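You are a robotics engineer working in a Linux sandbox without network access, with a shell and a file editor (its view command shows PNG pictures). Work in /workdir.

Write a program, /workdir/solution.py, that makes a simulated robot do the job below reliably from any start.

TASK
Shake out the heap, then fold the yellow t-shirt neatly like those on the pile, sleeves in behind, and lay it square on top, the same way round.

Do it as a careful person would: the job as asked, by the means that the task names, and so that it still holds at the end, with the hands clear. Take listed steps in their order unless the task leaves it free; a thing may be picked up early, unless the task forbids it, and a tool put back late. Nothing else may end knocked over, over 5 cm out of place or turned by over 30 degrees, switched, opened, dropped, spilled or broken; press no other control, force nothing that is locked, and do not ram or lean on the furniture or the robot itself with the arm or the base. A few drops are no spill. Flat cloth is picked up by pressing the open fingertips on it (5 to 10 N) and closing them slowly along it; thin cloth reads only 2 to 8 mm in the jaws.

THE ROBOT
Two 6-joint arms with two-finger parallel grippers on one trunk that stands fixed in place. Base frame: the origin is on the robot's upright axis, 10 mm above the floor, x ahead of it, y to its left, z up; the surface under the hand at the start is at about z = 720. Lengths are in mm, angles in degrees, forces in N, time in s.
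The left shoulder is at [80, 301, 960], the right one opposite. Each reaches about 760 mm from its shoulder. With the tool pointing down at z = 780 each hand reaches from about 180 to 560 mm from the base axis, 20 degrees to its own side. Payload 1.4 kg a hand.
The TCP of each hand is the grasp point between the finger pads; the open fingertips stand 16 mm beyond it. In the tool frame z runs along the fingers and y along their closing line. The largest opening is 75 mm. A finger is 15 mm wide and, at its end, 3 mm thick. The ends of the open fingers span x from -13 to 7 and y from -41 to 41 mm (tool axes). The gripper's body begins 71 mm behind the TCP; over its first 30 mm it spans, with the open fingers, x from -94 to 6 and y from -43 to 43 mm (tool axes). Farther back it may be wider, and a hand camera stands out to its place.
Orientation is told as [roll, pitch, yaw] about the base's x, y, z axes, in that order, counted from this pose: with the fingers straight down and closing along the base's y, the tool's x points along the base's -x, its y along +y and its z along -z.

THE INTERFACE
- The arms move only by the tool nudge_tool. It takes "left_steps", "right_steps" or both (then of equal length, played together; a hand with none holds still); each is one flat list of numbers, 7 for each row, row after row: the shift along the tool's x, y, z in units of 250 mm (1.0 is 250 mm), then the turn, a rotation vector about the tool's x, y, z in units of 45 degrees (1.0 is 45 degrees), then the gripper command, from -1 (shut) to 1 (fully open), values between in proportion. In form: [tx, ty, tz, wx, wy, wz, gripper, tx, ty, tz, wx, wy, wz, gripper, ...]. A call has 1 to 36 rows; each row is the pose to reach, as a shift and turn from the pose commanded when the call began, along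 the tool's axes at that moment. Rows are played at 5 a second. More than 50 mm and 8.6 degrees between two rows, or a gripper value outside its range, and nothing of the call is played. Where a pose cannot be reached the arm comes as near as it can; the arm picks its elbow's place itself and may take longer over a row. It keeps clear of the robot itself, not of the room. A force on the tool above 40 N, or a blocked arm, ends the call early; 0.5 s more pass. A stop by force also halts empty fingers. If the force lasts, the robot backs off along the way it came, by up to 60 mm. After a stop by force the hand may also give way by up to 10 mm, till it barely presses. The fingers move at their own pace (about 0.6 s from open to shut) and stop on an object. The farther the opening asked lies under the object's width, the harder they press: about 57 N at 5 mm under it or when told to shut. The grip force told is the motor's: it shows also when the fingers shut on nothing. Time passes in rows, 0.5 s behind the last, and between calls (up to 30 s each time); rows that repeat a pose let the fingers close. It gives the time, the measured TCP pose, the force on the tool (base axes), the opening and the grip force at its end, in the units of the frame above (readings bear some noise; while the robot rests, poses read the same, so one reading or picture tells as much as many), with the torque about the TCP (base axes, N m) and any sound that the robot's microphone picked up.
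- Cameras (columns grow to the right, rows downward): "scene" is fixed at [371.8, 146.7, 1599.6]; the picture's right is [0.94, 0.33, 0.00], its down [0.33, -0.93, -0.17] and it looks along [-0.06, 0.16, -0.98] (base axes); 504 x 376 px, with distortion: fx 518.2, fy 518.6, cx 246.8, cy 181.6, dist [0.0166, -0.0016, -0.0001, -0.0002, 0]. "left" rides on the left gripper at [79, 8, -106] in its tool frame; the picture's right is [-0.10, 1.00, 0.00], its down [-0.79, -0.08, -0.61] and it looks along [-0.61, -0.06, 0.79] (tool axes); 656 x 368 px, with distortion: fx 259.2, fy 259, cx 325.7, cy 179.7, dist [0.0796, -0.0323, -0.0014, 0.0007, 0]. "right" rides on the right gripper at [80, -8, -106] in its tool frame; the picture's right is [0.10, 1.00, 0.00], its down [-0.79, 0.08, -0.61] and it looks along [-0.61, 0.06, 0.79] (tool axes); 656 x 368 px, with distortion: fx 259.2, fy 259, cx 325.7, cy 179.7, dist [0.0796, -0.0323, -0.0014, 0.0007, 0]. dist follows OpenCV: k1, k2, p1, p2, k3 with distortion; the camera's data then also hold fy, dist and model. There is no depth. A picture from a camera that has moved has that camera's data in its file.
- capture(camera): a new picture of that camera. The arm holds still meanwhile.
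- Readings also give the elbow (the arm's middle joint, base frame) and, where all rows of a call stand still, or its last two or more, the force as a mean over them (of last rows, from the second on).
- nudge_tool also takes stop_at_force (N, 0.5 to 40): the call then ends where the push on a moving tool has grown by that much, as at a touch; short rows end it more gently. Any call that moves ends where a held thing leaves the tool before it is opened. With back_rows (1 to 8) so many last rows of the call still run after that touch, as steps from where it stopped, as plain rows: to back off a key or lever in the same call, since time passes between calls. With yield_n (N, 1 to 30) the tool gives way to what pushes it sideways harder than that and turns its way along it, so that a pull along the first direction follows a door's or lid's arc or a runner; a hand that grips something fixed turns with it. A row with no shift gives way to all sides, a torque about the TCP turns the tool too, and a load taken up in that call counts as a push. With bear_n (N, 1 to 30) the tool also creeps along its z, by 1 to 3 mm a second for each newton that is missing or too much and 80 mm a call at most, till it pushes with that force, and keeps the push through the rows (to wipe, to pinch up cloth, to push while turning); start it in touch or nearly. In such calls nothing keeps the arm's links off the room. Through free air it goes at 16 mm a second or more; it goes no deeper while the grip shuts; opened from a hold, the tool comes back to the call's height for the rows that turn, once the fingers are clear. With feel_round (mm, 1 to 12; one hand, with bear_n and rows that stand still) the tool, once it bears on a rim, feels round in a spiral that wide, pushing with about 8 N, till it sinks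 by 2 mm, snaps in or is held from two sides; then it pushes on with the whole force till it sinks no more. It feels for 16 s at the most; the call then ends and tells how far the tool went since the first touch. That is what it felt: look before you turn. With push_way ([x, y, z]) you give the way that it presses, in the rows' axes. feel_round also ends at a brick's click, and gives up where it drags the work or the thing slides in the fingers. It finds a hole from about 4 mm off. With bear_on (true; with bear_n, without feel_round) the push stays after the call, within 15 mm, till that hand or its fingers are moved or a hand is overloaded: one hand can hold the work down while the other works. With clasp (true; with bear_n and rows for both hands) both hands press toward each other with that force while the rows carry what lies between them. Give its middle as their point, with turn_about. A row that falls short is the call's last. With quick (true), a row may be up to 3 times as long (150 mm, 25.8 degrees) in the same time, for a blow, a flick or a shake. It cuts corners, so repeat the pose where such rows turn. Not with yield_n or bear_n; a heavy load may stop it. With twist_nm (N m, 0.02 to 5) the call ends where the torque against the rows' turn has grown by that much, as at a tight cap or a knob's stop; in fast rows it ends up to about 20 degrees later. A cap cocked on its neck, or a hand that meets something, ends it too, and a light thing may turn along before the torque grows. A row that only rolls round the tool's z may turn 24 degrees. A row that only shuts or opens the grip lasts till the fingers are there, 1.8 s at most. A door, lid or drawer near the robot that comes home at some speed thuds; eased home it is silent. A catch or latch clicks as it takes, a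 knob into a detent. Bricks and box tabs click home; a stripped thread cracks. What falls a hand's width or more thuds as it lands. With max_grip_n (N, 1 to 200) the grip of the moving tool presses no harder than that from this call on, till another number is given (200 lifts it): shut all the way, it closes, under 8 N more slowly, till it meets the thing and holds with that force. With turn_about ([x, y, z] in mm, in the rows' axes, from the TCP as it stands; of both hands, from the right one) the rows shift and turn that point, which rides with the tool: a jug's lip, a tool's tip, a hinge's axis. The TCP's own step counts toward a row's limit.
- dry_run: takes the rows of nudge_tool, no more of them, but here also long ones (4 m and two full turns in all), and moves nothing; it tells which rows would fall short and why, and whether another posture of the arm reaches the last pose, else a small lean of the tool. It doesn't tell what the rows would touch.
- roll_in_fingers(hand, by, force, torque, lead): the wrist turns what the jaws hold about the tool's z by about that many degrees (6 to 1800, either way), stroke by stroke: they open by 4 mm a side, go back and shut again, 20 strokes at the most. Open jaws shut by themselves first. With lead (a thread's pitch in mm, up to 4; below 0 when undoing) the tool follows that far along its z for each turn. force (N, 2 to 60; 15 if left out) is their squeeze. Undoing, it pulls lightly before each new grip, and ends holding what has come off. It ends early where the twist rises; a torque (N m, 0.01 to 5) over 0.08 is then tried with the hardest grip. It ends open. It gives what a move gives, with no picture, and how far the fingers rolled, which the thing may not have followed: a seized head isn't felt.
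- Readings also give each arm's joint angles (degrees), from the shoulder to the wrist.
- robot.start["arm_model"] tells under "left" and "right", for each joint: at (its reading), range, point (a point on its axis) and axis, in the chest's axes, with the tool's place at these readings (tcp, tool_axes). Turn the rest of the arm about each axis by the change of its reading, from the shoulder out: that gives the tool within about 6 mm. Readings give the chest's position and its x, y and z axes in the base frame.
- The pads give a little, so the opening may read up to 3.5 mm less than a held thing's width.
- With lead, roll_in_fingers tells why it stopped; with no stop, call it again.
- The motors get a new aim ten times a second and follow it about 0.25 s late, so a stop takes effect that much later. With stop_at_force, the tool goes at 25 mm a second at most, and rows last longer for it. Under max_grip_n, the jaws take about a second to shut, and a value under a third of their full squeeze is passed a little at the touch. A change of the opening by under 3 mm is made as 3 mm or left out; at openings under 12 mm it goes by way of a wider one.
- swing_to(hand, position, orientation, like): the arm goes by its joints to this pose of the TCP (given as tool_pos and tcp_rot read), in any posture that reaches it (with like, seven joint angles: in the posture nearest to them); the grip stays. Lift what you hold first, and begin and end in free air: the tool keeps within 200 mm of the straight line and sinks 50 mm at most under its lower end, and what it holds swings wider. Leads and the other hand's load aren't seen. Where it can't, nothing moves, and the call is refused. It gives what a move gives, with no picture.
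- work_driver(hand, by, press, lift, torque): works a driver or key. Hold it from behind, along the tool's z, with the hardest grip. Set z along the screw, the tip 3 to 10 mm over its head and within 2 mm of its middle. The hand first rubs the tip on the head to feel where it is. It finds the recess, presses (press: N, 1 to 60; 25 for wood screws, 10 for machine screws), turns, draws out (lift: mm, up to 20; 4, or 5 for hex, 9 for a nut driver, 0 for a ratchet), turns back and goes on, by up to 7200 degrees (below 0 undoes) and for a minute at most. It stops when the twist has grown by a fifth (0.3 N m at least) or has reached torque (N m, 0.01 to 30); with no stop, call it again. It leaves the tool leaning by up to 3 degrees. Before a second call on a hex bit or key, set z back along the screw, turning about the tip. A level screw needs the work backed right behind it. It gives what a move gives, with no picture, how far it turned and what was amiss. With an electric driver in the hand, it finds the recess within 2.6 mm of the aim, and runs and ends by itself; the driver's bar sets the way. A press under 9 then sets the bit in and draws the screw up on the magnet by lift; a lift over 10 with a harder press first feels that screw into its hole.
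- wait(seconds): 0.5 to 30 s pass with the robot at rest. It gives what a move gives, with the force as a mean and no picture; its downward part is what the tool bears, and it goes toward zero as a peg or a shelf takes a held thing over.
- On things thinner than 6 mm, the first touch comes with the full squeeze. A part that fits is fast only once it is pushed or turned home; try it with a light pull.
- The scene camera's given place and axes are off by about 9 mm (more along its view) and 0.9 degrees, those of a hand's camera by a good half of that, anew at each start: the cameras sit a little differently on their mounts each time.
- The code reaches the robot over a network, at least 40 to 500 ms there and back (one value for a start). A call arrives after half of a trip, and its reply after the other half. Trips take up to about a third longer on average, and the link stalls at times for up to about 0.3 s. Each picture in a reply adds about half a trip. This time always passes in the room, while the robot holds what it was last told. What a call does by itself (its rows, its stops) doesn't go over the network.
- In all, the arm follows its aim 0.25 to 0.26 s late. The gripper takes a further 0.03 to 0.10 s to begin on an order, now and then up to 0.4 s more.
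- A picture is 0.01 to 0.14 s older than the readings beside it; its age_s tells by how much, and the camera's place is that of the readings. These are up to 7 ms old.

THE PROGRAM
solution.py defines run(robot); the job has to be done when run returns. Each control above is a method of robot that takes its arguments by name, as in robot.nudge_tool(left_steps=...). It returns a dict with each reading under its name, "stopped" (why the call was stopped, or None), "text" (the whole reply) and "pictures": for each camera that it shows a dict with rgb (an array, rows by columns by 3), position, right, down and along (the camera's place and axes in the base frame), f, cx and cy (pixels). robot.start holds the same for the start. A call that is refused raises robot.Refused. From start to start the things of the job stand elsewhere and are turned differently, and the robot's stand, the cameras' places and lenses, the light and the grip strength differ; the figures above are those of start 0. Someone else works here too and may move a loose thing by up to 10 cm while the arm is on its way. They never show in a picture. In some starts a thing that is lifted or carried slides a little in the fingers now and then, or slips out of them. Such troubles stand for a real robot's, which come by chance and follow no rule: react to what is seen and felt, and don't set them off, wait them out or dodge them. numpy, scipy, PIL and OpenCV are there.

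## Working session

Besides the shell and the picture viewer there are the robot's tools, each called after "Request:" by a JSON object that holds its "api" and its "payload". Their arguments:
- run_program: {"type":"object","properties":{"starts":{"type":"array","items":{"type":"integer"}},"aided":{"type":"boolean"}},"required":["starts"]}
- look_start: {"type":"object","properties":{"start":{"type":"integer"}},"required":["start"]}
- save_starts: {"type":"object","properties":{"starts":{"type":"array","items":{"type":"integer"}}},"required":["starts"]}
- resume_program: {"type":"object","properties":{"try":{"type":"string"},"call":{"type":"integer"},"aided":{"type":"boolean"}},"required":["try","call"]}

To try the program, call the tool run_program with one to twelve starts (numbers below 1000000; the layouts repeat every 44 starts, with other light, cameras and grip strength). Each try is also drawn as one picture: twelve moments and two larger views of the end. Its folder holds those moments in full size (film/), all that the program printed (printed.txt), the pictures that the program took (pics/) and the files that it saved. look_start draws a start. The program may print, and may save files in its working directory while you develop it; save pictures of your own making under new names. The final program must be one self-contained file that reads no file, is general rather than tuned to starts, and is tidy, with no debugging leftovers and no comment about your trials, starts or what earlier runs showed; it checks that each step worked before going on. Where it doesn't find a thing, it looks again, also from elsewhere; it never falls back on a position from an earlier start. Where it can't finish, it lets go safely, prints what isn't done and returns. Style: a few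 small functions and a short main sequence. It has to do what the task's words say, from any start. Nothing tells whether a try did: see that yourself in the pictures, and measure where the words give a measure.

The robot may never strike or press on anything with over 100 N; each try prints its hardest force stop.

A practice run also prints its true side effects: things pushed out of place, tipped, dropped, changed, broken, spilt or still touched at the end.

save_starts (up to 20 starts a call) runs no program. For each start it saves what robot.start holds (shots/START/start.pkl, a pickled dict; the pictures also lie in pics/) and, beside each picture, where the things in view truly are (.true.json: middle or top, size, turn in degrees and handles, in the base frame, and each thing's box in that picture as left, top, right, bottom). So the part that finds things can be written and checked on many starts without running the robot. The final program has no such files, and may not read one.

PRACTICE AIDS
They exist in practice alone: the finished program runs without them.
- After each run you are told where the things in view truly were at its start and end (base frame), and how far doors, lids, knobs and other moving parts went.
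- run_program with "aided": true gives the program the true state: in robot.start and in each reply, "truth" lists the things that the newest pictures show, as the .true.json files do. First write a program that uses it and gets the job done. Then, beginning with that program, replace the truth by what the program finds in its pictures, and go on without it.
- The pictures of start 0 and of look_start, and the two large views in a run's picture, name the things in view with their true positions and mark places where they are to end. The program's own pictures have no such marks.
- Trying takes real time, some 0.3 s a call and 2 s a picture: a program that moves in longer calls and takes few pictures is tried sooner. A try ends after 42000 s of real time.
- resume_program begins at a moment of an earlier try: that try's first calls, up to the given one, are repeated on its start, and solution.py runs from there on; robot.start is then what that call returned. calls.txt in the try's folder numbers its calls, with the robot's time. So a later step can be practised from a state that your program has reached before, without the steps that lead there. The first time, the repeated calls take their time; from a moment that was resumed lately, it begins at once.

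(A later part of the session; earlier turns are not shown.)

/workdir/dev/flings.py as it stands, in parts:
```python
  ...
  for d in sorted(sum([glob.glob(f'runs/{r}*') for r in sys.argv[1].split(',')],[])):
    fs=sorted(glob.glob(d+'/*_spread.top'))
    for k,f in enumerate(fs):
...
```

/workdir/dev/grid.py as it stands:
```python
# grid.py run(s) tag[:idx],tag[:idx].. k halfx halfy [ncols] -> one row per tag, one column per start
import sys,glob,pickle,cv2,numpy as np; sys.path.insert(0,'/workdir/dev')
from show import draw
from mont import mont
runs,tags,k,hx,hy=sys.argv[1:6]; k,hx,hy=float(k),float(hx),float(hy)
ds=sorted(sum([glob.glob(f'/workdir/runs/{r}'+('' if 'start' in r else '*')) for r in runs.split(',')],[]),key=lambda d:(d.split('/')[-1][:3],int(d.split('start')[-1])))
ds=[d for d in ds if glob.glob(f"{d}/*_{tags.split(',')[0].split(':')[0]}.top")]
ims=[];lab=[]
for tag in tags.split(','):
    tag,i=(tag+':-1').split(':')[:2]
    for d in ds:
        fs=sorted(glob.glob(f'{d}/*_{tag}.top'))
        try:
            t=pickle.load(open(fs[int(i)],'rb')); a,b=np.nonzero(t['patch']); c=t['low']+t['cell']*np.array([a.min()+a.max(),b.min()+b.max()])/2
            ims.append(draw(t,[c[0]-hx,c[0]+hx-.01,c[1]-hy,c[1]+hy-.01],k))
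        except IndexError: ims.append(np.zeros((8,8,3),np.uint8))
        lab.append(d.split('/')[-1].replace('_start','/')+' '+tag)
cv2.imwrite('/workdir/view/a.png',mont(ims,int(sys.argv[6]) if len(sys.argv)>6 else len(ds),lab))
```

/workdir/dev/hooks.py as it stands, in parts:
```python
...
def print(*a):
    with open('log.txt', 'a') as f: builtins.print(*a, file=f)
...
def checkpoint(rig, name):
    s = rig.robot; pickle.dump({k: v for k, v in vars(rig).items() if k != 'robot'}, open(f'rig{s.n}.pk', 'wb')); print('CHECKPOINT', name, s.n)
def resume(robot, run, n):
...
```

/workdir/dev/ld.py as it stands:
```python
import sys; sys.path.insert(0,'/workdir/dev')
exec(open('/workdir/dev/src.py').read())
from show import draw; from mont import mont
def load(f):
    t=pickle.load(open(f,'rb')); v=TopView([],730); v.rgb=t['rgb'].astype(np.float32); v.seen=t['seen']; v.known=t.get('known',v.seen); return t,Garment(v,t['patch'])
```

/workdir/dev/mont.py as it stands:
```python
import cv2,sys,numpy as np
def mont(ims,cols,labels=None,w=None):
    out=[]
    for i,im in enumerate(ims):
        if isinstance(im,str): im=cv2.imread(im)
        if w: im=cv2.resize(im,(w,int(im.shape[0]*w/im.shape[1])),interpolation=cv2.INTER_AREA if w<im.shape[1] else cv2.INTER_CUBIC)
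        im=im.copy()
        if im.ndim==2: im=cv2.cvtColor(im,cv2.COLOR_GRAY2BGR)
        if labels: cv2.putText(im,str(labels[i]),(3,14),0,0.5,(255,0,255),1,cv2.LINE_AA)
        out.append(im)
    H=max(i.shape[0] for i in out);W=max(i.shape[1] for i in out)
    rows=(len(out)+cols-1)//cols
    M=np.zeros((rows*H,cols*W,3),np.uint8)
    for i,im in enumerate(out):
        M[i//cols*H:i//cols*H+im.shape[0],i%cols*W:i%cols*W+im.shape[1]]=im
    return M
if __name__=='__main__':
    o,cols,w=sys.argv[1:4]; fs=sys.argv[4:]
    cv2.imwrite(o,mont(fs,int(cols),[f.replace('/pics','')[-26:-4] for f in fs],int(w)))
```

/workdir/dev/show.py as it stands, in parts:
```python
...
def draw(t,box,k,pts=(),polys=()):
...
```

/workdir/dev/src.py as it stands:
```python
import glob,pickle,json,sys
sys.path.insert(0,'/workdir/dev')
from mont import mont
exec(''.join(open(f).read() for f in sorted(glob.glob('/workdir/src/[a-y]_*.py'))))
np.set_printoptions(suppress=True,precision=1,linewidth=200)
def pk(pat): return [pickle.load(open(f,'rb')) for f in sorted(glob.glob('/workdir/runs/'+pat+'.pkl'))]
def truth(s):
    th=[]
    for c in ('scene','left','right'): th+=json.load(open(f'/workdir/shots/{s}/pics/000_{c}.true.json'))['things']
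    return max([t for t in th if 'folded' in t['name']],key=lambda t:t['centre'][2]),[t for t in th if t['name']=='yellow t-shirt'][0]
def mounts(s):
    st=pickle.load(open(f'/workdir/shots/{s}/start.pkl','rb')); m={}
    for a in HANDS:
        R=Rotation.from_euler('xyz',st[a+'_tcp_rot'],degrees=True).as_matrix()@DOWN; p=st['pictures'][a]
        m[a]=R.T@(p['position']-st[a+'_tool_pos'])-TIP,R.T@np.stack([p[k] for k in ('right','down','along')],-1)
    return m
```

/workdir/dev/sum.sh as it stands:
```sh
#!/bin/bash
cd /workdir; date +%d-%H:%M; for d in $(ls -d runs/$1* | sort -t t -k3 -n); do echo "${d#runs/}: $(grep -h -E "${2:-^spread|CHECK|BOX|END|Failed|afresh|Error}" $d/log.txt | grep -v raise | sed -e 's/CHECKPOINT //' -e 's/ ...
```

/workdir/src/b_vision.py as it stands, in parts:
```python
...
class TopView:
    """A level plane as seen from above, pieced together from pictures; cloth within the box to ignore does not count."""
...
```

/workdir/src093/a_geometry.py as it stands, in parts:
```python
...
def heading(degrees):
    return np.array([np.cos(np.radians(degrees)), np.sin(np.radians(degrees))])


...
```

Request:
{"api": "run_program", "payload": {"starts": [6,7,8,9,10,12,13,14,16,18,19], "aided": true}}

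```text
start 6: the program ran to its end; ended at 448 s after 284 calls; force stops 0; side effects: none; picture: runs/094_start6/film.png
truly, at the start (base frame, mm): yellow t-shirt middle [460.0, 333.0, 769.0], its own corners (two of the hem, then the upper outer ends) [[453.0, 412.0, 739.0], [464.0, 340.0, 739.0], [363.0, 282.0, 738.0], [535.0, 390.0, 738.0]], the middle of its top edge [439.0, 249.0, 742.0], 20% lying open; folded yellow t-shirt middle [385.0, -64.0, 769.0], turned -95.0 degrees; folded yellow t-shirt middle [395.0, -67.0, 747.0], turned -97.0 degrees
truly, at the end (base frame, mm): yellow t-shirt middle [363.0, -58.0, 791.0], its own corners (two of the hem, then the upper outer ends) [[438.0, -44.0, 791.0], [412.0, -78.0, 788.0], [404.0, -37.0, 791.0], [354.0, -26.0, 796.0]], the middle of its top edge [482.0, -59.0, 781.0], 31% lying open; folded yellow t-shirt middle [385.0, -64.0, 769.0], turned -95.0 degrees; folded yellow t-shirt middle [395.0, -67.0, 747.0], turned -97.0 degrees

start 7: the program ran to its end; ended at 512 s after 299 calls; force stops 0; side effects: none; picture: runs/094_start7/film.png
truly, at the start (base frame, mm): yellow t-shirt middle [401.0, 321.0, 771.0], its own corners (two of the hem, then the upper outer ends) [[406.0, 242.0, 741.0], [397.0, 314.0, 741.0], [499.0, 371.0, 741.0], [324.0, 266.0, 741.0]], the middle of its top edge [423.0, 405.0, 745.0], 20% lying open; folded yellow t-shirt middle [319.0, -70.0, 771.0], turned -103.0 degrees; folded yellow t-shirt middle [329.0, -70.0, 750.0], turned -105.0 degrees
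truly, at the end (base frame, mm): yellow t-shirt middle [313.0, -54.0, 796.0], its own corners (two of the hem, then the upper outer ends) [[409.0, -52.0, 792.0], [394.0, -64.0, 794.0], [356.0, -9.0, 796.0], [303.0, -58.0, 795.0]], the middle of its top edge [410.0, -83.0, 783.0], 24% lying open; folded yellow t-shirt middle [319.0, -69.0, 771.0], turned -103.0 degrees; folded yellow t-shirt middle [329.0, -70.0, 750.0], turned -105.0 degrees

start 8: the program ran to its end; ended at 283 s after 207 calls; force stops 0; side effects: gift tee is still touched; picture: runs/094_start8/film.png
truly, at the start (base frame, mm): yellow t-shirt middle [431.0, 269.0, 753.0], its own corners (two of the hem, then the upper outer ends) [[432.0, 349.0, 723.0], [436.0, 276.0, 722.0], [330.0, 226.0, 722.0], [512.0, 319.0, 722.0]], the middle of its top edge [404.0, 187.0, 726.0], 20% lying open; folded yellow t-shirt middle [322.0, -106.0, 752.0], turned -67.0 degrees; folded yellow t-shirt middle [329.0, -102.0, 731.0], turned -69.0 degrees
truly, at the end (base frame, mm): yellow t-shirt middle [292.0, 293.0, 733.0], its own corners (two of the hem, then the upper outer ends) [[469.0, 317.0, 731.0], [477.0, 300.0, 737.0], [227.0, 338.0, 747.0], [232.0, 269.0, 732.0]], the middle of its top edge [298.0, 278.0, 738.0], 34% lying open; folded yellow t-shirt middle [329.0, -102.0, 731.0], turned -69.0 degrees; folded yellow t-shirt middle [322.0, -106.0, 752.0], turned -67.0 degrees
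CRASH

start 9: the program ran to its end; ended at 359 s after 284 calls; force stops 0; side effects: none; picture: runs/094_start9/film.png
truly, at the start (base frame, mm): yellow t-shirt middle [476.0, 313.0, 764.0], its own corners (two of the hem, then the upper outer ends) [[478.0, 234.0, 733.0], [472.0, 306.0, 733.0], [576.0, 358.0, 733.0], [397.0, 261.0, 733.0]], the middle of its top edge [502.0, 396.0, 737.0], 20% lying open; folded yellow t-shirt middle [403.0, -84.0, 763.0], turned -103.0 degrees; folded yellow t-shirt middle [413.0, -87.0, 742.0], turned -106.0 degrees
truly, at the end (base frame, mm): yellow t-shirt middle [352.0, 357.0, 737.0], its own corners (two of the hem, then the upper outer ends) [[589.0, 467.0, 734.0], [521.0, 157.0, 736.0], [289.0, 166.0, 748.0], [299.0, 606.0, 744.0]], the middle of its top edge [274.0, 397.0, 748.0], 80% lying open; folded yellow t-shirt middle [403.0, -84.0, 763.0], turned -103.0 degrees; folded yellow t-shirt middle [413.0, -87.0, 742.0], turned -106.0 degrees
CRASH

start 10: the program ran to its end; ended at 518 s after 302 calls; force stops 0; side effects: none; picture: runs/094_start10/film.png
truly, at the start (base frame, mm): yellow t-shirt middle [459.0, 261.0, 766.0], its own corners (two of the hem, then the upper outer ends) [[460.0, 182.0, 735.0], [454.0, 254.0, 735.0], [559.0, 306.0, 735.0], [380.0, 210.0, 735.0]], the middle of its top edge [485.0, 344.0, 739.0], 20% lying open; folded yellow t-shirt middle [380.0, -83.0, 765.0], turned -59.0 degrees; folded yellow t-shirt middle [385.0, -78.0, 744.0], turned -62.0 degrees
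truly, at the end (base frame, mm): yellow t-shirt middle [364.0, -71.0, 791.0], its own corners (two of the hem, then the upper outer ends) [[423.0, -13.0, 787.0], [417.0, -61.0, 786.0], [357.0, -10.0, 803.0], [351.0, -68.0, 787.0]], the middle of its top edge [455.0, -24.0, 777.0], 24% lying open; folded yellow t-shirt middle [380.0, -83.0, 765.0], turned -59.0 degrees; folded yellow t-shirt middle [385.0, -78.0, 744.0], turned -62.0 degrees

start 12: the program ran to its end; ended at 240 s after 163 calls; force stops 0; side effects: none; picture: runs/094_start12/film.png
truly, at the start (base frame, mm): yellow t-shirt middle [444.0, 323.0, 752.0], its own corners (two of the hem, then the upper outer ends) [[447.0, 244.0, 722.0], [439.0, 316.0, 722.0], [542.0, 372.0, 722.0], [366.0, 270.0, 722.0]], the middle of its top edge [467.0, 407.0, 725.0], 20% lying open; folded yellow t-shirt middle [362.0, 49.0, 752.0], turned -116.0 degrees; folded yellow t-shirt middle [371.0, 53.0, 730.0], turned -119.0 degrees
truly, at the end (base frame, mm): yellow t-shirt middle [314.0, 356.0, 727.0], its own corners (two of the hem, then the upper outer ends) [[566.0, 438.0, 722.0], [459.0, 136.0, 724.0], [237.0, 190.0, 741.0], [296.0, 591.0, 733.0]], the middle of its top edge [239.0, 379.0, 729.0], 79% lying open; folded yellow t-shirt middle [362.0, 49.0, 752.0], turned -116.0 degrees; folded yellow t-shirt middle [371.0, 53.0, 730.0], turned -119.0 degrees
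  return _methods._mean(a, axis=axis, dtype=dtype,
  ret = ret.dtype.type(ret / rcount)
CRASH

start 13: the program ran to its end; ended at 474 s after 318 calls; force stops 0; side effects: none; picture: runs/094_start13/film.png
truly, at the start (base frame, mm): yellow t-shirt middle [456.0, 337.0, 760.0], its own corners (two of the hem, then the upper outer ends) [[460.0, 258.0, 730.0], [451.0, 330.0, 730.0], [554.0, 386.0, 730.0], [379.0, 283.0, 730.0]], the middle of its top edge [479.0, 421.0, 734.0], 20% lying open; folded yellow t-shirt middle [386.0, 31.0, 760.0], turned -104.0 degrees; folded yellow t-shirt middle [396.0, 30.0, 739.0], turned -107.0 degrees
truly, at the end (base frame, mm): yellow t-shirt middle [360.0, 25.0, 785.0], its own corners (two of the hem, then the upper outer ends) [[356.0, 4.0, 771.0], [439.0, 2.0, 772.0], [400.0, 50.0, 779.0], [357.0, 103.0, 771.0]], the middle of its top edge [460.0, 12.0, 772.0], 27% lying open; folded yellow t-shirt middle [386.0, 27.0, 760.0], turned -104.0 degrees; folded yellow t-shirt middle [396.0, 30.0, 739.0], turned -106.0 degrees
  return _methods._mean(a, axis=axis, dtype=dtype,
  ret = ret.dtype.type(ret / rcount)

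start 14: the program ran to its end; ended at 198 s after 139 calls; force stops 0; side effects: none; picture: runs/094_start14/film.png
truly, at the start (base frame, mm): yellow t-shirt middle [369.0, 302.0, 754.0], its own corners (two of the hem, then the upper outer ends) [[376.0, 223.0, 724.0], [365.0, 295.0, 723.0], [466.0, 354.0, 723.0], [294.0, 245.0, 723.0]], the middle of its top edge [389.0, 387.0, 727.0], 20% lying open; folded yellow t-shirt middle [344.0, -106.0, 753.0], turned -87.0 degrees; folded yellow t-shirt middle [354.0, -102.0, 732.0], turned -90.0 degrees
truly, at the end (base frame, mm): yellow t-shirt middle [266.0, 338.0, 731.0], its own corners (two of the hem, then the upper outer ends) [[493.0, 352.0, 726.0], [330.0, 140.0, 727.0], [242.0, 173.0, 739.0], [263.0, 578.0, 740.0]], the middle of its top edge [211.0, 378.0, 732.0], 66% lying open; folded yellow t-shirt middle [344.0, -106.0, 753.0], turned -87.0 degrees
  return _methods._mean(a, axis=axis, dtype=dtype,
  ret = ret.dtype.type(ret / rcount)
CRASH

start 16: the program ran to its end; ended at 578 s after 324 calls; force stops 0; side effects: none; picture: runs/094_start16/film.png
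truly, at the start (base frame, mm): yellow t-shirt middle [422.0, 298.0, 760.0], its own corners (two of the hem, then the upper outer ends) [[428.0, 219.0, 730.0], [418.0, 291.0, 730.0], [519.0, 350.0, 729.0], [346.0, 242.0, 729.0]], the middle of its top edge [442.0, 383.0, 733.0], 20% lying open; folded yellow t-shirt middle [425.0, -104.0, 759.0], turned -74.0 degrees; folded yellow t-shirt middle [435.0, -91.0, 738.0], turned -76.0 degrees
truly, at the end (base frame, mm): yellow t-shirt middle [421.0, -91.0, 784.0], its own corners (two of the hem, then the upper outer ends) [[443.0, -45.0, 779.0], [453.0, -65.0, 779.0], [478.0, -41.0, 787.0], [457.0, -100.0, 780.0]], the middle of its top edge [486.0, -93.0, 787.0], 25% lying open; folded yellow t-shirt middle [425.0, -104.0, 759.0], turned -74.0 degrees; folded yellow t-shirt middle [435.0, -91.0, 738.0], turned -76.0 degrees
  return _methods._mean(a, axis=axis, dtype=dtype,
  ret = ret.dtype.type(ret / rcount)

start 18: the program ran to its end; ended at 449 s after 313 calls; force stops 0; side effects: none; picture: runs/094_start18/film.png
truly, at the start (base frame, mm): yellow t-shirt middle [384.0, 325.0, 766.0], its own corners (two of the hem, then the upper outer ends) [[394.0, 247.0, 736.0], [380.0, 318.0, 735.0], [478.0, 381.0, 735.0], [311.0, 265.0, 735.0]], the middle of its top edge [400.0, 410.0, 739.0], 20% lying open; folded yellow t-shirt middle [350.0, 23.0, 765.0], turned -109.0 degrees; folded yellow t-shirt middle [358.0, 28.0, 744.0], turned -112.0 degrees; laundry basket middle [659.0, -27.0, 777.0], turned -86.0 degrees
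truly, at the end (base frame, mm): yellow t-shirt middle [338.0, 56.0, 792.0], its own corners (two of the hem, then the upper outer ends) [[429.0, 43.0, 777.0], [352.0, 111.0, 777.0], [406.0, 62.0, 796.0], [314.0, 53.0, 800.0]], the middle of its top edge [430.0, 0.0, 777.0], 25% lying open; folded yellow t-shirt middle [350.0, 23.0, 765.0], turned -109.0 degrees; folded yellow t-shirt middle [358.0, 28.0, 744.0], turned -112.0 degrees
  return _methods._mean(a, axis=axis, dtype=dtype,
  ret = ret.dtype.type(ret / rcount)

start 19: the program ran to its end; ended at 566 s after 314 calls; force stops 0; side effects: none; picture: runs/094_start19/film.png
truly, at the start (base frame, mm): yellow t-shirt middle [468.0, 332.0, 754.0], its own corners (two of the hem, then the upper outer ends) [[472.0, 253.0, 724.0], [464.0, 325.0, 724.0], [567.0, 381.0, 723.0], [391.0, 278.0, 723.0]], the middle of its top edge [492.0, 416.0, 727.0], 20% lying open; folded yellow t-shirt middle [382.0, -12.0, 753.0], turned -74.0 degrees; folded yellow t-shirt middle [391.0, -1.0, 732.0], turned -76.0 degrees
truly, at the end (base frame, mm): yellow t-shirt middle [368.0, 4.0, 777.0], its own corners (two of the hem, then the upper outer ends) [[448.0, 45.0, 780.0], [442.0, 23.0, 774.0], [375.0, 55.0, 787.0], [344.0, 20.0, 777.0]], the middle of its top edge [473.0, 21.0, 765.0], 26% lying open; folded yellow t-shirt middle [382.0, -12.0, 753.0], turned -74.0 degrees; folded yellow t-shirt middle [391.0, 0.0, 732.0], turned -76.0 degrees
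```

```bash
cd /workdir; W=75 dev/sum.sh 094 'VAR|BOX|Failed|afresh|again|Error|^END|^spread|^hang|^laid' | sed 's/short 70;//'; grep ^TRUE runs/094*/log.txt | cut -c15- | tr -d ' '; python3 dev/grid.py 094 sides,across,lay 1.6 215 150 8
```

```text
04-23:58
094_start6: laid off [ 0. -2.] 1;inset 10;spread [233. 441.] 4 [424, 424];hem 4;sleeve 108;BOX sides [496. 292.] 4 [411. 174.] (0.48, 38);both 1;taut 16;press 5;rest -5;BOX across [348. 281.] 4 [217. 200.] (0.3, 50);from 86;hang 140 length 226;bite 34;END [-6.4 3.3] 3 [ 5.4 17.6] [-20.8 7.4];
094_start7: laid off [ 8. -6.] -4;inset 12;spread [223. 476.] -6 [432, 434];hem 10;sleeve 108;BOX sides [472. 299.] 4 [418. 159.] (0.46, 36);both 0;taut 16;press 3.5;rest -15;BOX across [334. 291.] 10 [205. 174.] (0.26, 36);from 80;hang 139 length 219;bite 40;END [0.7 5.5] 1 [-10. 0.1] [-25.3 5.5];
094_start8: laid off [13. 9.] 0;inset 10;spread [231. 454.] 2 [433, 435];hem 10;sleeve 95;BOX sides [476. 296.] 4 [423. 164.] (0.48, 26);both 1;taut 10;press 5;Failed: left hand out of reach, approached as far as the arm can;
094_start9: trying again: the pile did not lie still;trying again: the pile did not lie still;laid off [37. 25.] -7;laid off [ 3. 22.] -4;inset 12;Failed: the shirt could not be spread out;
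094_start10: laid off [ 8. -9.] -2;inset 12;spread [222. 461.] 4 [420, 424];hem 10;sleeve 108;BOX sides [487. 300.] 4 [411. 163.] (0.45, 38);both 1;taut 16;press 5;rest -15;BOX across [327. 286.] 7 [205. 174.] (0.25, 46);from 80;hang 138 length 218;bite 40;END [0.3 5.9] -1 [-11.3 7.3] [-9.5 11.3];
094_start12: laid off [34. -5.] -8;laid off [9. 0.] -7;inset 12;Failed: the shirt could not be spread out;
094_start13: laid off [ -5. -14.] -2;inset 10;spread [221. 481.] -4 [412, 387];hem 4;sleeve 95;BOX sides [469. 302.] 5 [399. 161.] (0.44, 41);both 0;taut 10;press 3.5;rest -15;BOX across [328. 280.] -3 [199. 190.] (0.25, 41);from 80;hang 132 length 212;bite 40;END [-5.1 -4.2] 4 [-4. 6.9] [-12.3 -13.3];
094_start14: laid off [7. 5.] -2;inset 10;Failed: the shirt could not be spread out;
094_start16: laid off [ 6. -21.] -1;inset 12;spread [225. 466.] 7 [378, 369];hem 10;sleeve 95;BOX sides [501. 284.] 1 [374. 160.] (0.41, 39);both 1;taut 10;press 3.5;rest -15;BOX across [303. 302.] 2 [198. 180.] (0.26, 47);from 86;hang 125 length 211;bite 40;END [-1. 6.3] 2 [-9.2 6.8] [19. 7.1];
094_start18: laid off [ 14. -17.] -6;inset 10;spread [221. 494.] -4 [415, 415];hem 4;sleeve 95;BOX sides [479. 285.] 2 [404. 154.] (0.43, 36);both 0;taut 10;press 3.5;rest -15;BOX across [324. 287.] 5 [202. 176.] (0.25, 41);from 80;hang 134 length 214;bite 40;END [-2. 8.9] -3 [-5.3 14.7] [-16. 19.1];
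094_start19: laid off [ 15. -17.] -6;inset 12;spread [225. 490.] -5 [424, 427];hem 10;sleeve 108;BOX sides [479. 293.] 2 [418. 166.] (0.47, 30);both 1;taut 10;press 5;rest -15;BOX across [329. 285.] 0 [203. 182.] (0.26, 38);from 80;hang 137 length 217;bite 34;END [-1.8 9.3] -1 [-7.3 14.4] [-17.6 15.8];
10/log.txt:TRUEcorners[[-88,101],[-85,-73],[92,-61],[95,88]]own[[72,37,11],[43,0,12],[20,76,31],[-18,26,18],[94,11,2]]top47.00.24
10/log.txt:TRUEcorners[[-101,91],[-88,-73],[92,-62],[94,89]]own[[72,37,12],[43,0,11],[17,74,28],[-17,27,12],[94,11,2]]top43.00.24
13/log.txt:TRUEcorners[[-91,-103],[95,-69],[65,79],[-122,71]]own[[-23,-29,1],[58,-13,2],[1,25,16],[-46,66,1],[72,3,4]]top49.00.25
13/log.txt:TRUEcorners[[-99,-103],[98,-69],[65,82],[-113,87]]own[[-23,-29,1],[57,-11,2],[8,25,9],[-46,66,1],[75,3,2]]top41.00.27
16/log.txt:TRUEcorners[[-105,85],[-79,-87],[87,-81],[85,104]]own[[30,51,7],[37,29,9],[68,45,18],[31,-4,10],[61,-5,17]]top43.00.25
16/log.txt:TRUEcorners[[-106,84],[-81,-87],[87,-81],[83,103]]own[[33,51,9],[37,29,9],[68,45,17],[31,-4,10],[61,-6,17]]top43.00.25
18/log.txt:TRUEcorners[[-107,-52],[71,-72],[95,77],[-103,104]]own[[67,45,1],[-26,83,1],[38,55,20],[-46,20,32],[82,3,1]]top48.00.24
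18/log.txt:TRUEcorners[[-106,-54],[72,-72],[95,77],[-109,102]]own[[68,44,1],[-26,83,1],[40,55,20],[-43,16,24],[83,4,1]]top41.00.25
19/log.txt:TRUEcorners[[-101,98],[-100,-76],[90,-67],[91,101]]own[[79,36,16],[67,17,11],[12,67,23],[-26,40,15],[96,6,1]]top36.00.26
19/log.txt:TRUEcorners[[-106,97],[-102,-74],[90,-68],[90,101]]own[[79,36,16],[67,17,10],[11,66,23],[-27,41,13],[96,6,1]]top35.00.26
6/log.txt:TRUEcorners[[-106,-99],[90,-82],[88,98],[-110,96]]own[[50,25,12],[28,-10,9],[17,28,12],[-33,33,18],[95,14,2]]top42.00.29
6/log.txt:TRUEcorners[[-108,-100],[90,-84],[86,95],[-121,85]]own[[51,24,12],[28,-11,9],[16,28,12],[-34,35,17],[96,13,2]]top29.00.31
7/log.txt:TRUEcorners[[-86,-84],[85,-67],[95,90],[-106,89]]own[[84,35,10],[70,22,14],[24,67,19],[-18,5,15],[88,7,2]]top46.00.24
7/log.txt:TRUEcorners[[-89,-84],[86,-69],[91,91],[-110,85]]own[[83,36,11],[71,21,13],[22,66,15],[-18,7,14],[91,6,2]]top42.00.24
```

View /workdir/view/a.png

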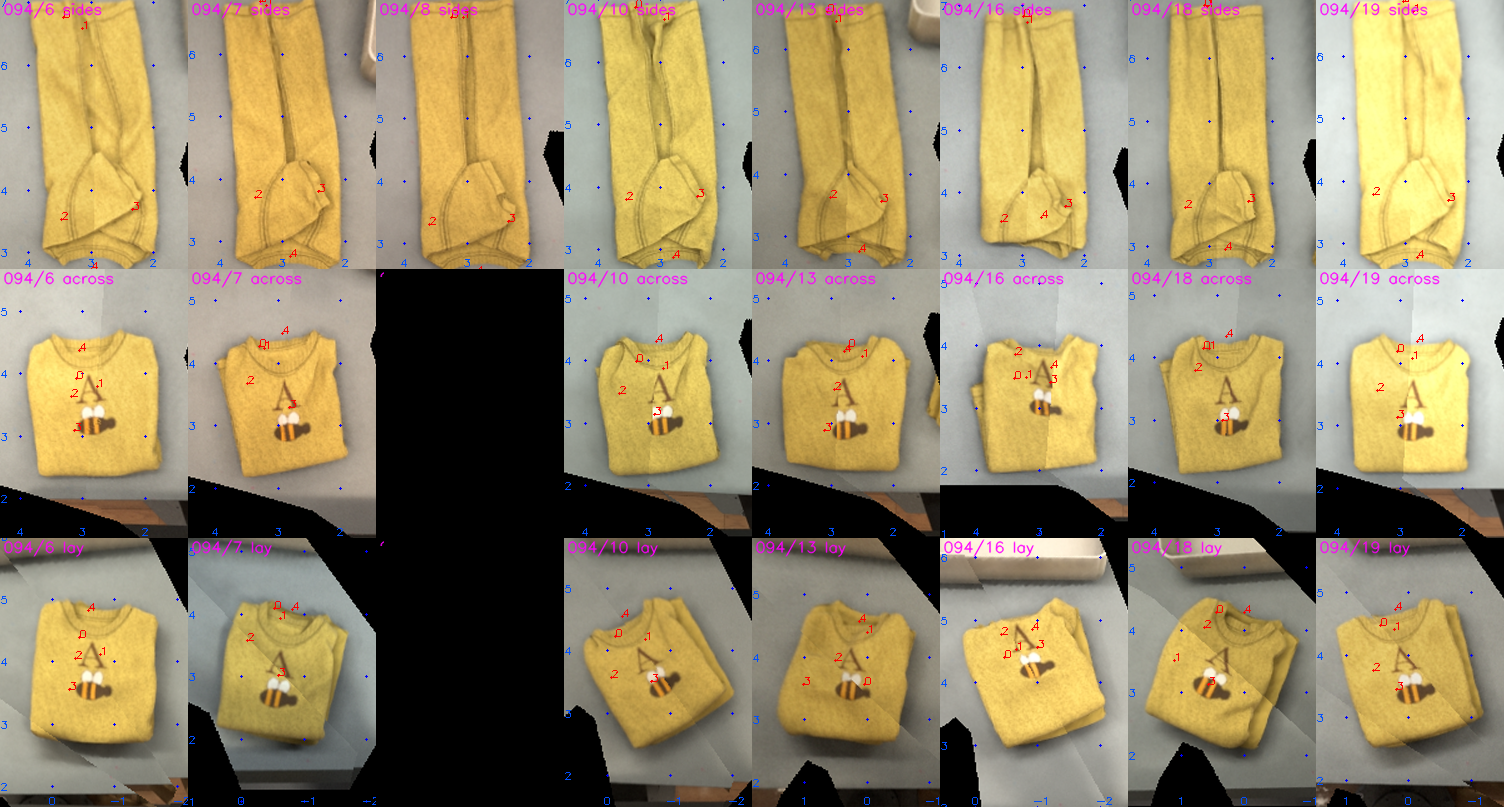

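```bash
cd /workdir; cat > dev/flaps.py <<'E'
import sys,re; exec(open('/workdir/dev/ld.py').read())
import glob
ims=[[],[]];lab=[]
for d in sum([sorted(glob.glob(f'/workdir/runs/{r}'+('' if 'start' in r else '*'))) for r in sys.argv[1].split(',')],[]):
    L=open(d+'/log.txt').read().split('\n')
    for i,l in enumerate(L):
        if l.startswith('flap left'):
            n=int([x for x in L[:i] if x.startswith('CHECKPOINT')][-1].split()[-1]); t,g=load(f'{d}/{n:03d}_spread.top')
            P=[np.array(re.findall(r'[-\d.]+',x.split('[')[1]),float) for x in L[i:i+3] if x.startswith('flap')]
            for p in P: cv2.circle(t['rgb'],tuple(((p-t['low'])/t['cell']).round().astype(int)[::-1].tolist()),1,(0,0,255),-1)
            y=(P[0][1]+P[1][1])/2; ims[0].append(draw(t,[250,450,y-250,y+249.9],1.35))
            nx=[f for f in sorted(glob.glob(d+'/*_spread.top')) if int(f.split('/')[-1][:3])>n]
            ims[1].append(draw(load(nx[0])[0],[130,400,y-250,y+249.9],1.35) if nx else ims[0][-1])
            gs=[re.findall(r' g([\d.]+)',x) for x in L[i+2:i+8] if ' g' in x]
            lab.append(d.split('/')[-1].replace('_start','/')+' '+' '.join('/'.join(x) for x in gs[1:4] if float(x[0])<15))
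A=[np.vstack([a,b[:,:a.shape[1]]]) for a,b in zip(*ims)]
cv2.imwrite('/workdir/view/a.png',mont(A,int(sys.argv[2]),lab))
E
python3 dev/flaps.py 094 4
```

```text
(no output)
```

View /workdir/view/a.png

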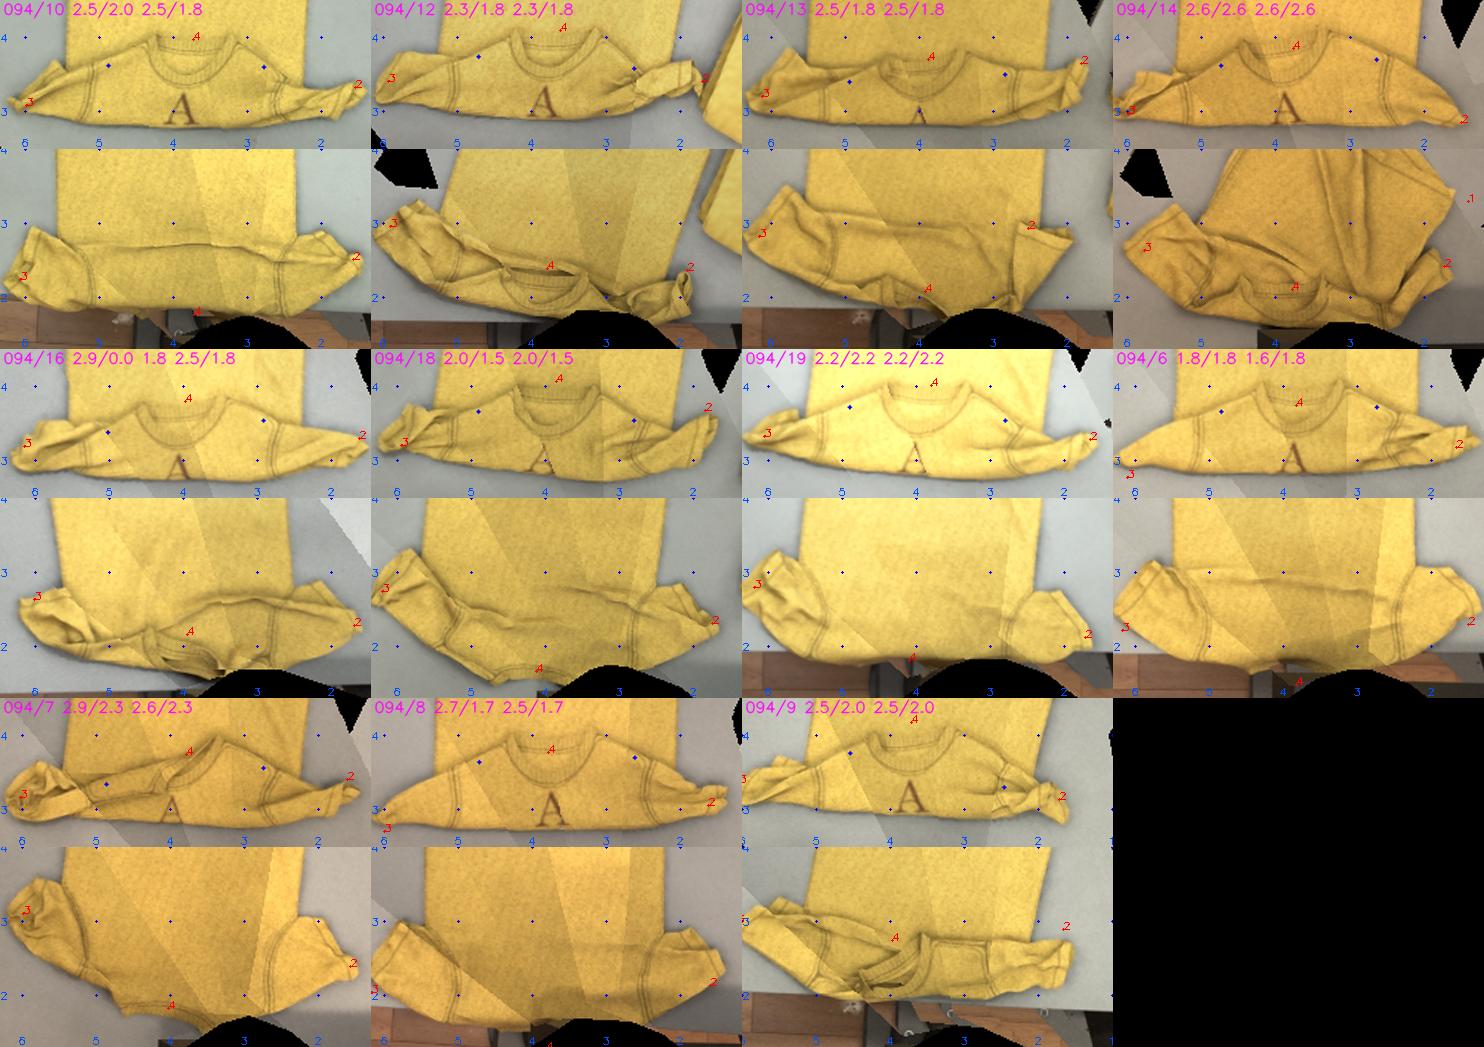

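```bash
cd /workdir; python3 - <<'E'
import sys,re; exec(open('/workdir/dev/ld.py').read())
import glob
ims=[];lab=[]
for d in sorted(glob.glob('/workdir/runs/09[234]_*')):
    L=open(d+'/log.txt').read().split('\n')
    for i,l in enumerate(L):
        if l.startswith('flap left'):
            P=[np.array(re.findall(r'[-\d.]+',x.split('[')[1]),float) for x in L[i:i+3] if x.startswith('flap')]
            M=[x for x in L[i+2:i+8] if ' g' in x][:2]; o=d[-11:]
            for k,a in enumerate('LR'):
                n=heading(28 if a=='L' else -28); o+=' '+a
                for x in M:
                    p=np.array(re.search(a+r' \[([^\]]*)\]',x)[1].split(),float)[:2]-P[k]; o+=f' {p@n:+.0f}'
                o+=' g'+re.findall(r' g([\d.]+)',M[1])[k]
            print(o)
            if '094' in d:
                n=int(M[1][1:].split()[0]); fs=[f for f in sorted(glob.glob(d+'/*.hand.png')) if n<int(f.split('/')[-1][:3])<n+6][-2:]
                ims.append(np.hstack([cv2.imread(f)[:170,40:220] for f in fs])); lab.append(d[-7:])
cv2.imwrite('/workdir/view/a.png',mont(ims,4,lab))
E
```

```text
/092_start0 L +2 -2 g2.2 R -1 -2 g2.0
/092_start1 L +3 -3 g2.3 R -4 -3 g1.8
092_start11 L +2 -4 g2.2 R -2 -2 g1.8Traceback (most recent call last):
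  File "<stdin>", line 14, in <module>
IndexError: list index out of range
```

View /workdir/view/a.png

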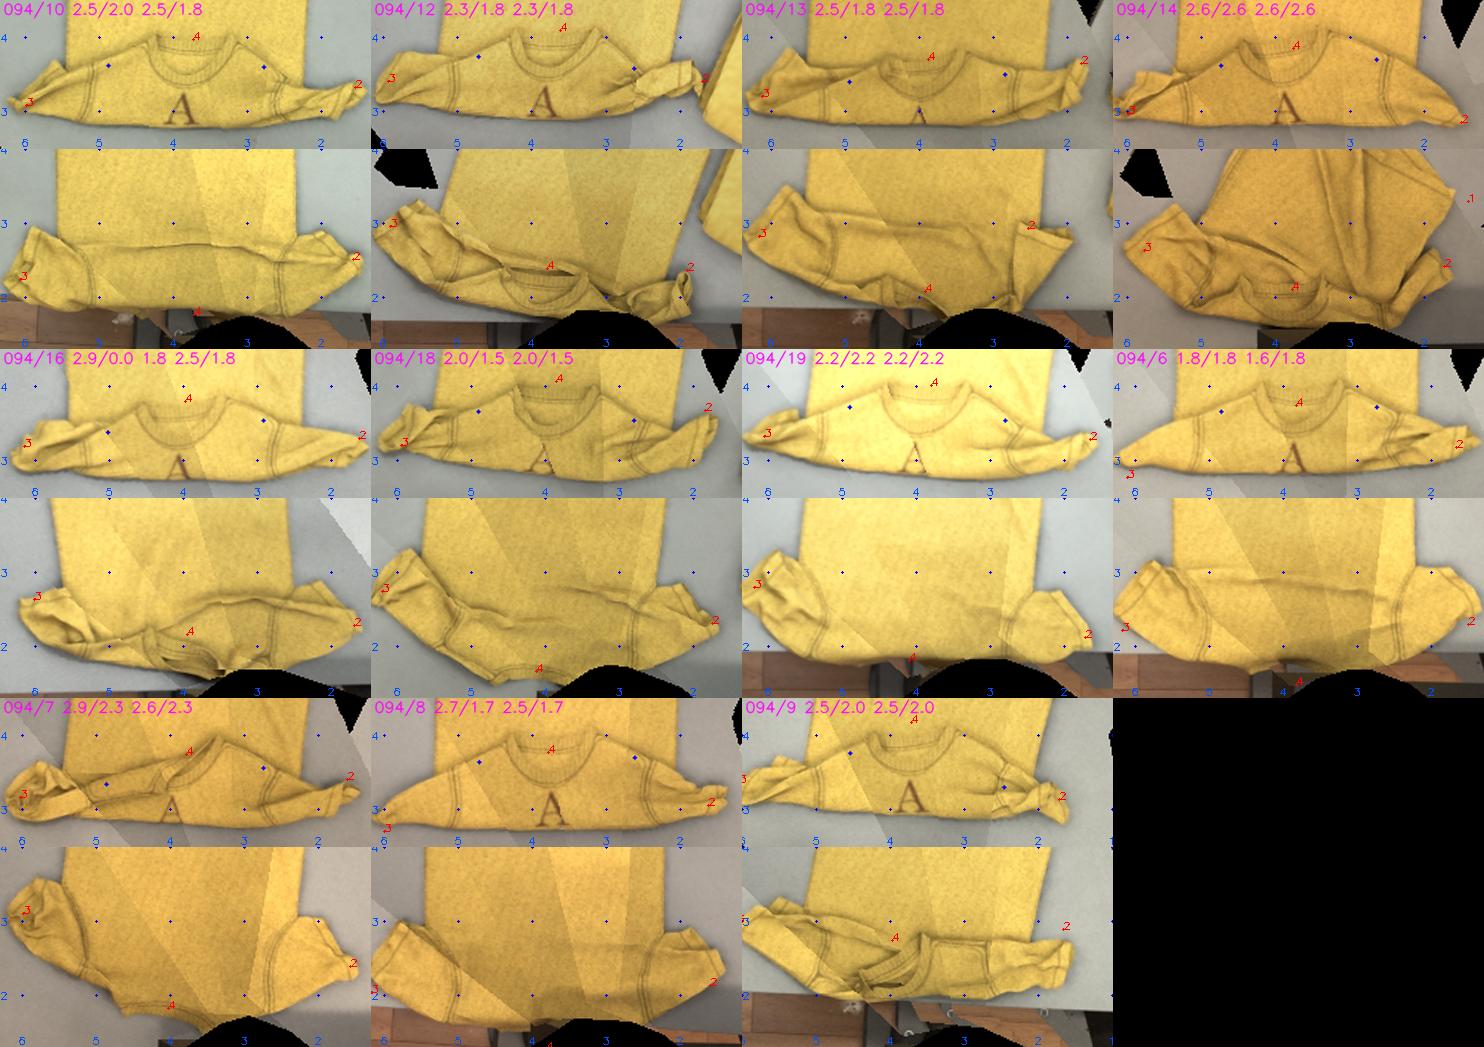

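```bash
cd /workdir; cat > dev/pinches.py <<'E'
import sys,re; exec(open('/workdir/dev/ld.py').read())
import glob
ims=[];lab=[]
for d in sorted(glob.glob(f'/workdir/runs/{sys.argv[1]}_*')):
    L=open(d+'/log.txt').read().split('\n')
    for i,l in enumerate(L):
        if l.startswith('flap left'):
            P=[np.array(re.findall(r'[-\d.]+',x.split('[')[1]),float) for x in L[i:i+3] if x.startswith('flap')]
            M=[x for x in L[i+2:i+9] if ' g' in x][:2]; o=d[-8:]
            for k,a in enumerate('LR'):
                n=heading(28 if a=='L' else -28); o+=' '+a
                for x in M:
                    p=np.array(re.search(a+r' \[([^\]]*)\]',x)[1].split(),float)[:2]-P[k]; o+=f' {p@n:+.0f}'
            print(o,end='; ')
            n=int(M[1][1:].split()[0]); fs=[f for f in sorted(glob.glob(d+'/*.hand.png')) if n<int(f.split('/')[-1][:3])<n+6][-2:]
            ims.append(np.hstack([cv2.imread(f)[:170,40:220] for f in fs])); lab.append(d[-7:])
cv2.imwrite('/workdir/view/a.png',mont(ims,4,lab))
E
python3 dev/pinches.py 094; grep -h '^fit' runs/094_start{9,14,8,12,16}/log.txt | tr -s ' ' | cut -c1-230
```

```text
_start10 L +2 -4 R -2 -2; _start12 L +2 -2 R -3 -3; _start13 L +2 -3 R +3 +1; _start14 L +1 -3 R -0 -0; _start16 L +1 -4 R -1 -3; _start18 L -0 -4 R +3 -1; _start19 L +1 -2 R -0 -0; 4_start6 L +2 -3 R -3 -3; 4_start7 L +0 -1 R +1 -2; 4_start8 L +0 -5 R -5 -2; 4_start9 L +1 -3 R -1 -3; fit 2.02 [ 0.1 -0.1 -0.9 6.4 -1. 1.7 9.5 8.5 -0.3 0.7 0.3 0. 11.4 -1.9 -5.4] [-0. 0.1 -0.3 0.5 1.5 -1.7 -9.5 -8.5 0.3 -0.5 -0.3 0.1 1.9 -2. -4.6] [353.2 -77.7 771.4]
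fit 2.12 [ 0.1 -0.3 -0.2 4.7 -1.6 2. 7.2 13. 1.8 0.9 0.2 -0. 12.5 -0.9 -4.9] [ -0. 0.5 -0.3 0.5 1.4 -2. -7.2 -13. -1.8 -0.1 -0.5 0. 2.4 0.3 -4.9] [355.6 -82.4 768.3]
fit 1.83 [ 0.1 0.2 -2.1 8.5 -1. 2. 12.3 5. -5.5 0.3 -0.3 0. 11.6 -5.6 -5.5] [ 0. 0.5 -0.1 0.2 1.4 -1.9 -12.3 -5. 5.5 -0.3 -0.3 0. 2.2 -0.8 -4.5] [352.1 -71.9 773.4]
fit 0.74 [ 0. -0.1 -0.8 0. 3.3 -3.5 4.9 2.1 -0.4 0.3 0.2 0.1 3.2 -4.4 -9.3] [ 0. -0.1 -0.8 -3. 1.2 -6.8 -4.9 -2.1 0.4 -0. -0.4 0.1 -3.8 0.8 1.9] [ 317.3 -101.5 760.4]
fit 0.71 [ 0.1 0.1 -0.9 0.1 -2.7 6. 15.1 7.8 -3.5 -0.2 0.4 -0. 12. -3.5 1.4] [ 0. -1. -0.5 -5.6 0.4 2.6 -15.1 -7.8 3.5 -0.1 0.4 -0.1 3. 1.7 -7.7] [ 297.6 -125.6 762.5]
fit 0.69 [ 0. 0.1 0.3 1.6 0.4 0.5 4.6 4.3 1.9 0.1 -0.4 -0. -8.3 -0.9 6.5] [ 0. -0.3 -0.1 -0.2 0.7 -2.5 -4.6 -4.3 -1.9 -0.2 -0.3 0.1 3.9 -3.9 -0.4] [322.5 70.9 759.2]
fit 1.07 [-0. 0. -0.7 0.3 0.2 -1. -6.3 1. -2.2 -0.3 0.1 0. 3.8 -1.4 -9.1] [-0. 0.5 0.1 1.9 -0.2 -1.2 6.3 -1. 2.2 -0.1 0.1 0.1 -1.5 -3.8 -8.3] [ 386.1 -113.7 766.9]
```

View /workdir/view/a.png

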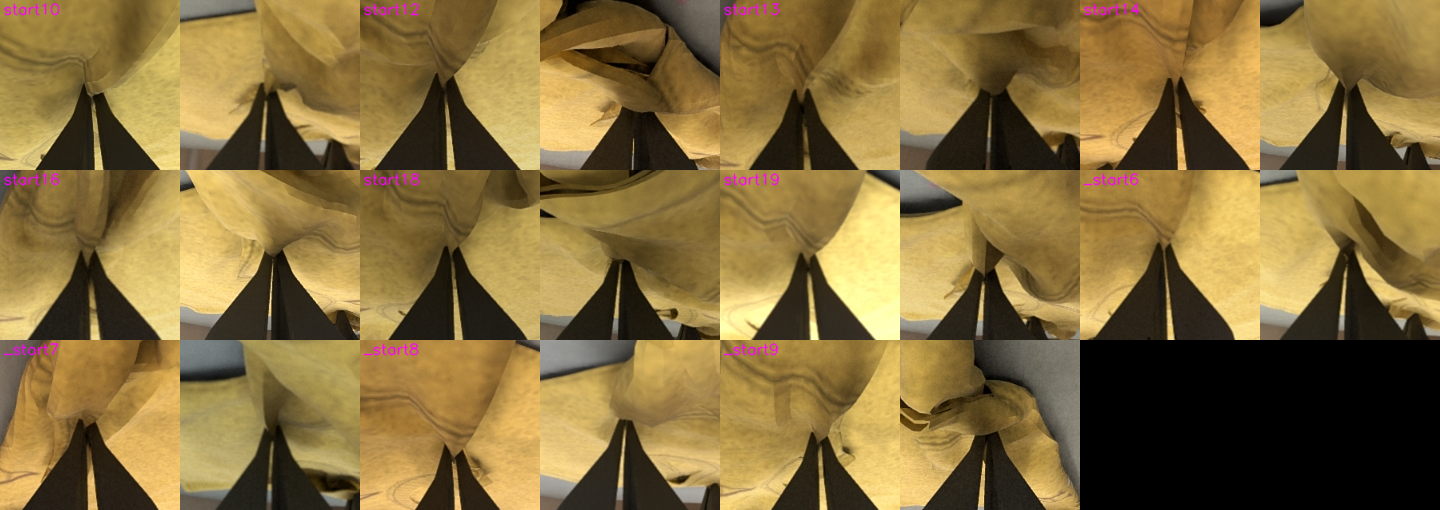

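```bash
cd /workdir; python3 - <<'E'
exec(open('/workdir/dev/ld.py').read())
import glob
ims=[];lab=[]
for s in (6,7,18):
    fs=sorted(glob.glob(f'runs/094_start{s}/*_hem_*.pkl'))
    for f in fs:
        p=pickle.load(open(f,'rb')); p['free']=np.ones_like(p['free'])
        v=TopView([p],p['zt']+8,None,(230,130),(530,460),1.0); ims.append(v.rgb[::-1,::-1,::-1].astype(np.uint8).copy()); lab.append(f[9:-4])
cv2.imwrite('view/a.png',mont(ims,4,lab))
E
f(){ sed -n "$2" runs/094_start$1/log.txt | grep -v 'l-18\|^  \|VAR' | sed -e 's/ t=[0-9]* w=[0-9]*//' -e 's/  */ /g' -e 's/\[ /[/g' -e 's/, /,/g'| cut -c1-260; }; f 8 '/BOX sides/,$p' | tail -8; f 13 '/^hang/,/CHECKPOINT end/p' | head -11;  f 18 '/^hang/,/CHECKPOINT end/p' | head -11
```

```text
[201] L [324 352 45] l-16 e[-1 0 -1] g2.9 R [332 223 47] l14 e[-1 1 2] g2.9 
[202] L [331 353 46] l-17 e[-1 1 0] g2.9 R [340 225 46] l1 e[0 3 2] g2.9 
[203] L [425 360 27] l-24 e[0 2 2] g2.9 R [430 229 26] l1 e[-3 2 4] g2.9 
[204] own [[610,331,731],[618,314,737],[363,354,752],[370,285,732],[430,295,729]] open 0.34 top 47
[205] L [285 347 8] l-12 e[5 -2 -23] g2.9 R [293 219 8] l0 e[4 0 -22] g2.9 left hand out of reach,approached as far as the arm can: row 16 (row 16: the arm would meet the robot's body; short by 9.0 mm and 0.0 degrees)
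Traceback (most recent call last):
<run_path>.Failed: left hand out of reach,approached as far as the arm can

hang 132 length 212
[271] L [362 352 62] l-0 e[-2 -1 0] g75.0 R [357 205 64] l25 e[0 -1 -1] g74.8 
[272] L [363 333 14] l-1 e[-1 -5 1] g4.8 R [356 222 14] l-1 e[-1 2 2] g8.5 
[275] own [[422,272,739],[406,253,741],[352,289,743],[289,308,741],[413,276,740]] open 0.22 top 47
[276] L [363 328 11] l-1 e[-1 -3 -1] g6.0 
[278] own [[422,272,739],[406,253,741],[351,288,743],[289,307,741],[413,276,740]] open 0.22 top 47
[279] L [313 334 220] l31 e[-1 -5 -1] g5.0 R [308 216 214] l31 e[1 -1 -7] g8.2 
[280] L [296 117 221] l31 e[-4 0 0] g5.0 R [268 1 219] l31 e[0 3 -2] g8.5 
[281] L [298 115 193] l31 e[-2 -2 2] g5.0 R [269 1 192] l32 e[1 2 1] g8.2 
[282] own [[355,7,772],[330,0,904],[286,51,870],[284,115,855],[333,50,935]] open 0.18 top 250
[283] L [422 82 56] l1 e[2 -4 5] g5.0 R [393 -31 56] l2 e[5 3 5] g8.2 
hang 134 length 214
[263] L [352 356 59] l-0 e[1 -2 -3] g74.8 R [356 224 53] l29 e[-7 1 -13] g74.5 
[264] L [350 339 14] l-1 e[-3 -5 2] g8.5 R [362 236 9] l4 e[0 -2 -3] g3.2 
[267] own [[408,321,750],[412,318,749],[379,336,744],[300,296,754],[432,298,749]] open 0.22 top 50
[268] R [363 245 12] l4 e[2 0 -1] g3.5 
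[270] own [[409,321,750],[412,318,748],[379,336,744],[299,296,754],[432,299,748]] open 0.22 top 50
[271] R [363 254 15] l8 e[3 0 1] g7.2 
[273] own [[409,320,749],[413,318,748],[379,336,744],[300,294,754],[433,299,747]] open 0.21 top 50
[274] L [300 342 223] l30 e[-2 -4 -2] g8.0 R [311 244 222] l31 e[0 1 -3] g7.0 
[275] L [254 118 223] l30 e[-4 0 -3] g8.0 R [226 25 228] l31 e[2 4 3] g7.0 
[276] L [254 118 194] l30 e[-4 0 -1] g8.0 R [226 24 201] l32 e[2 3 6] g7.0 
```

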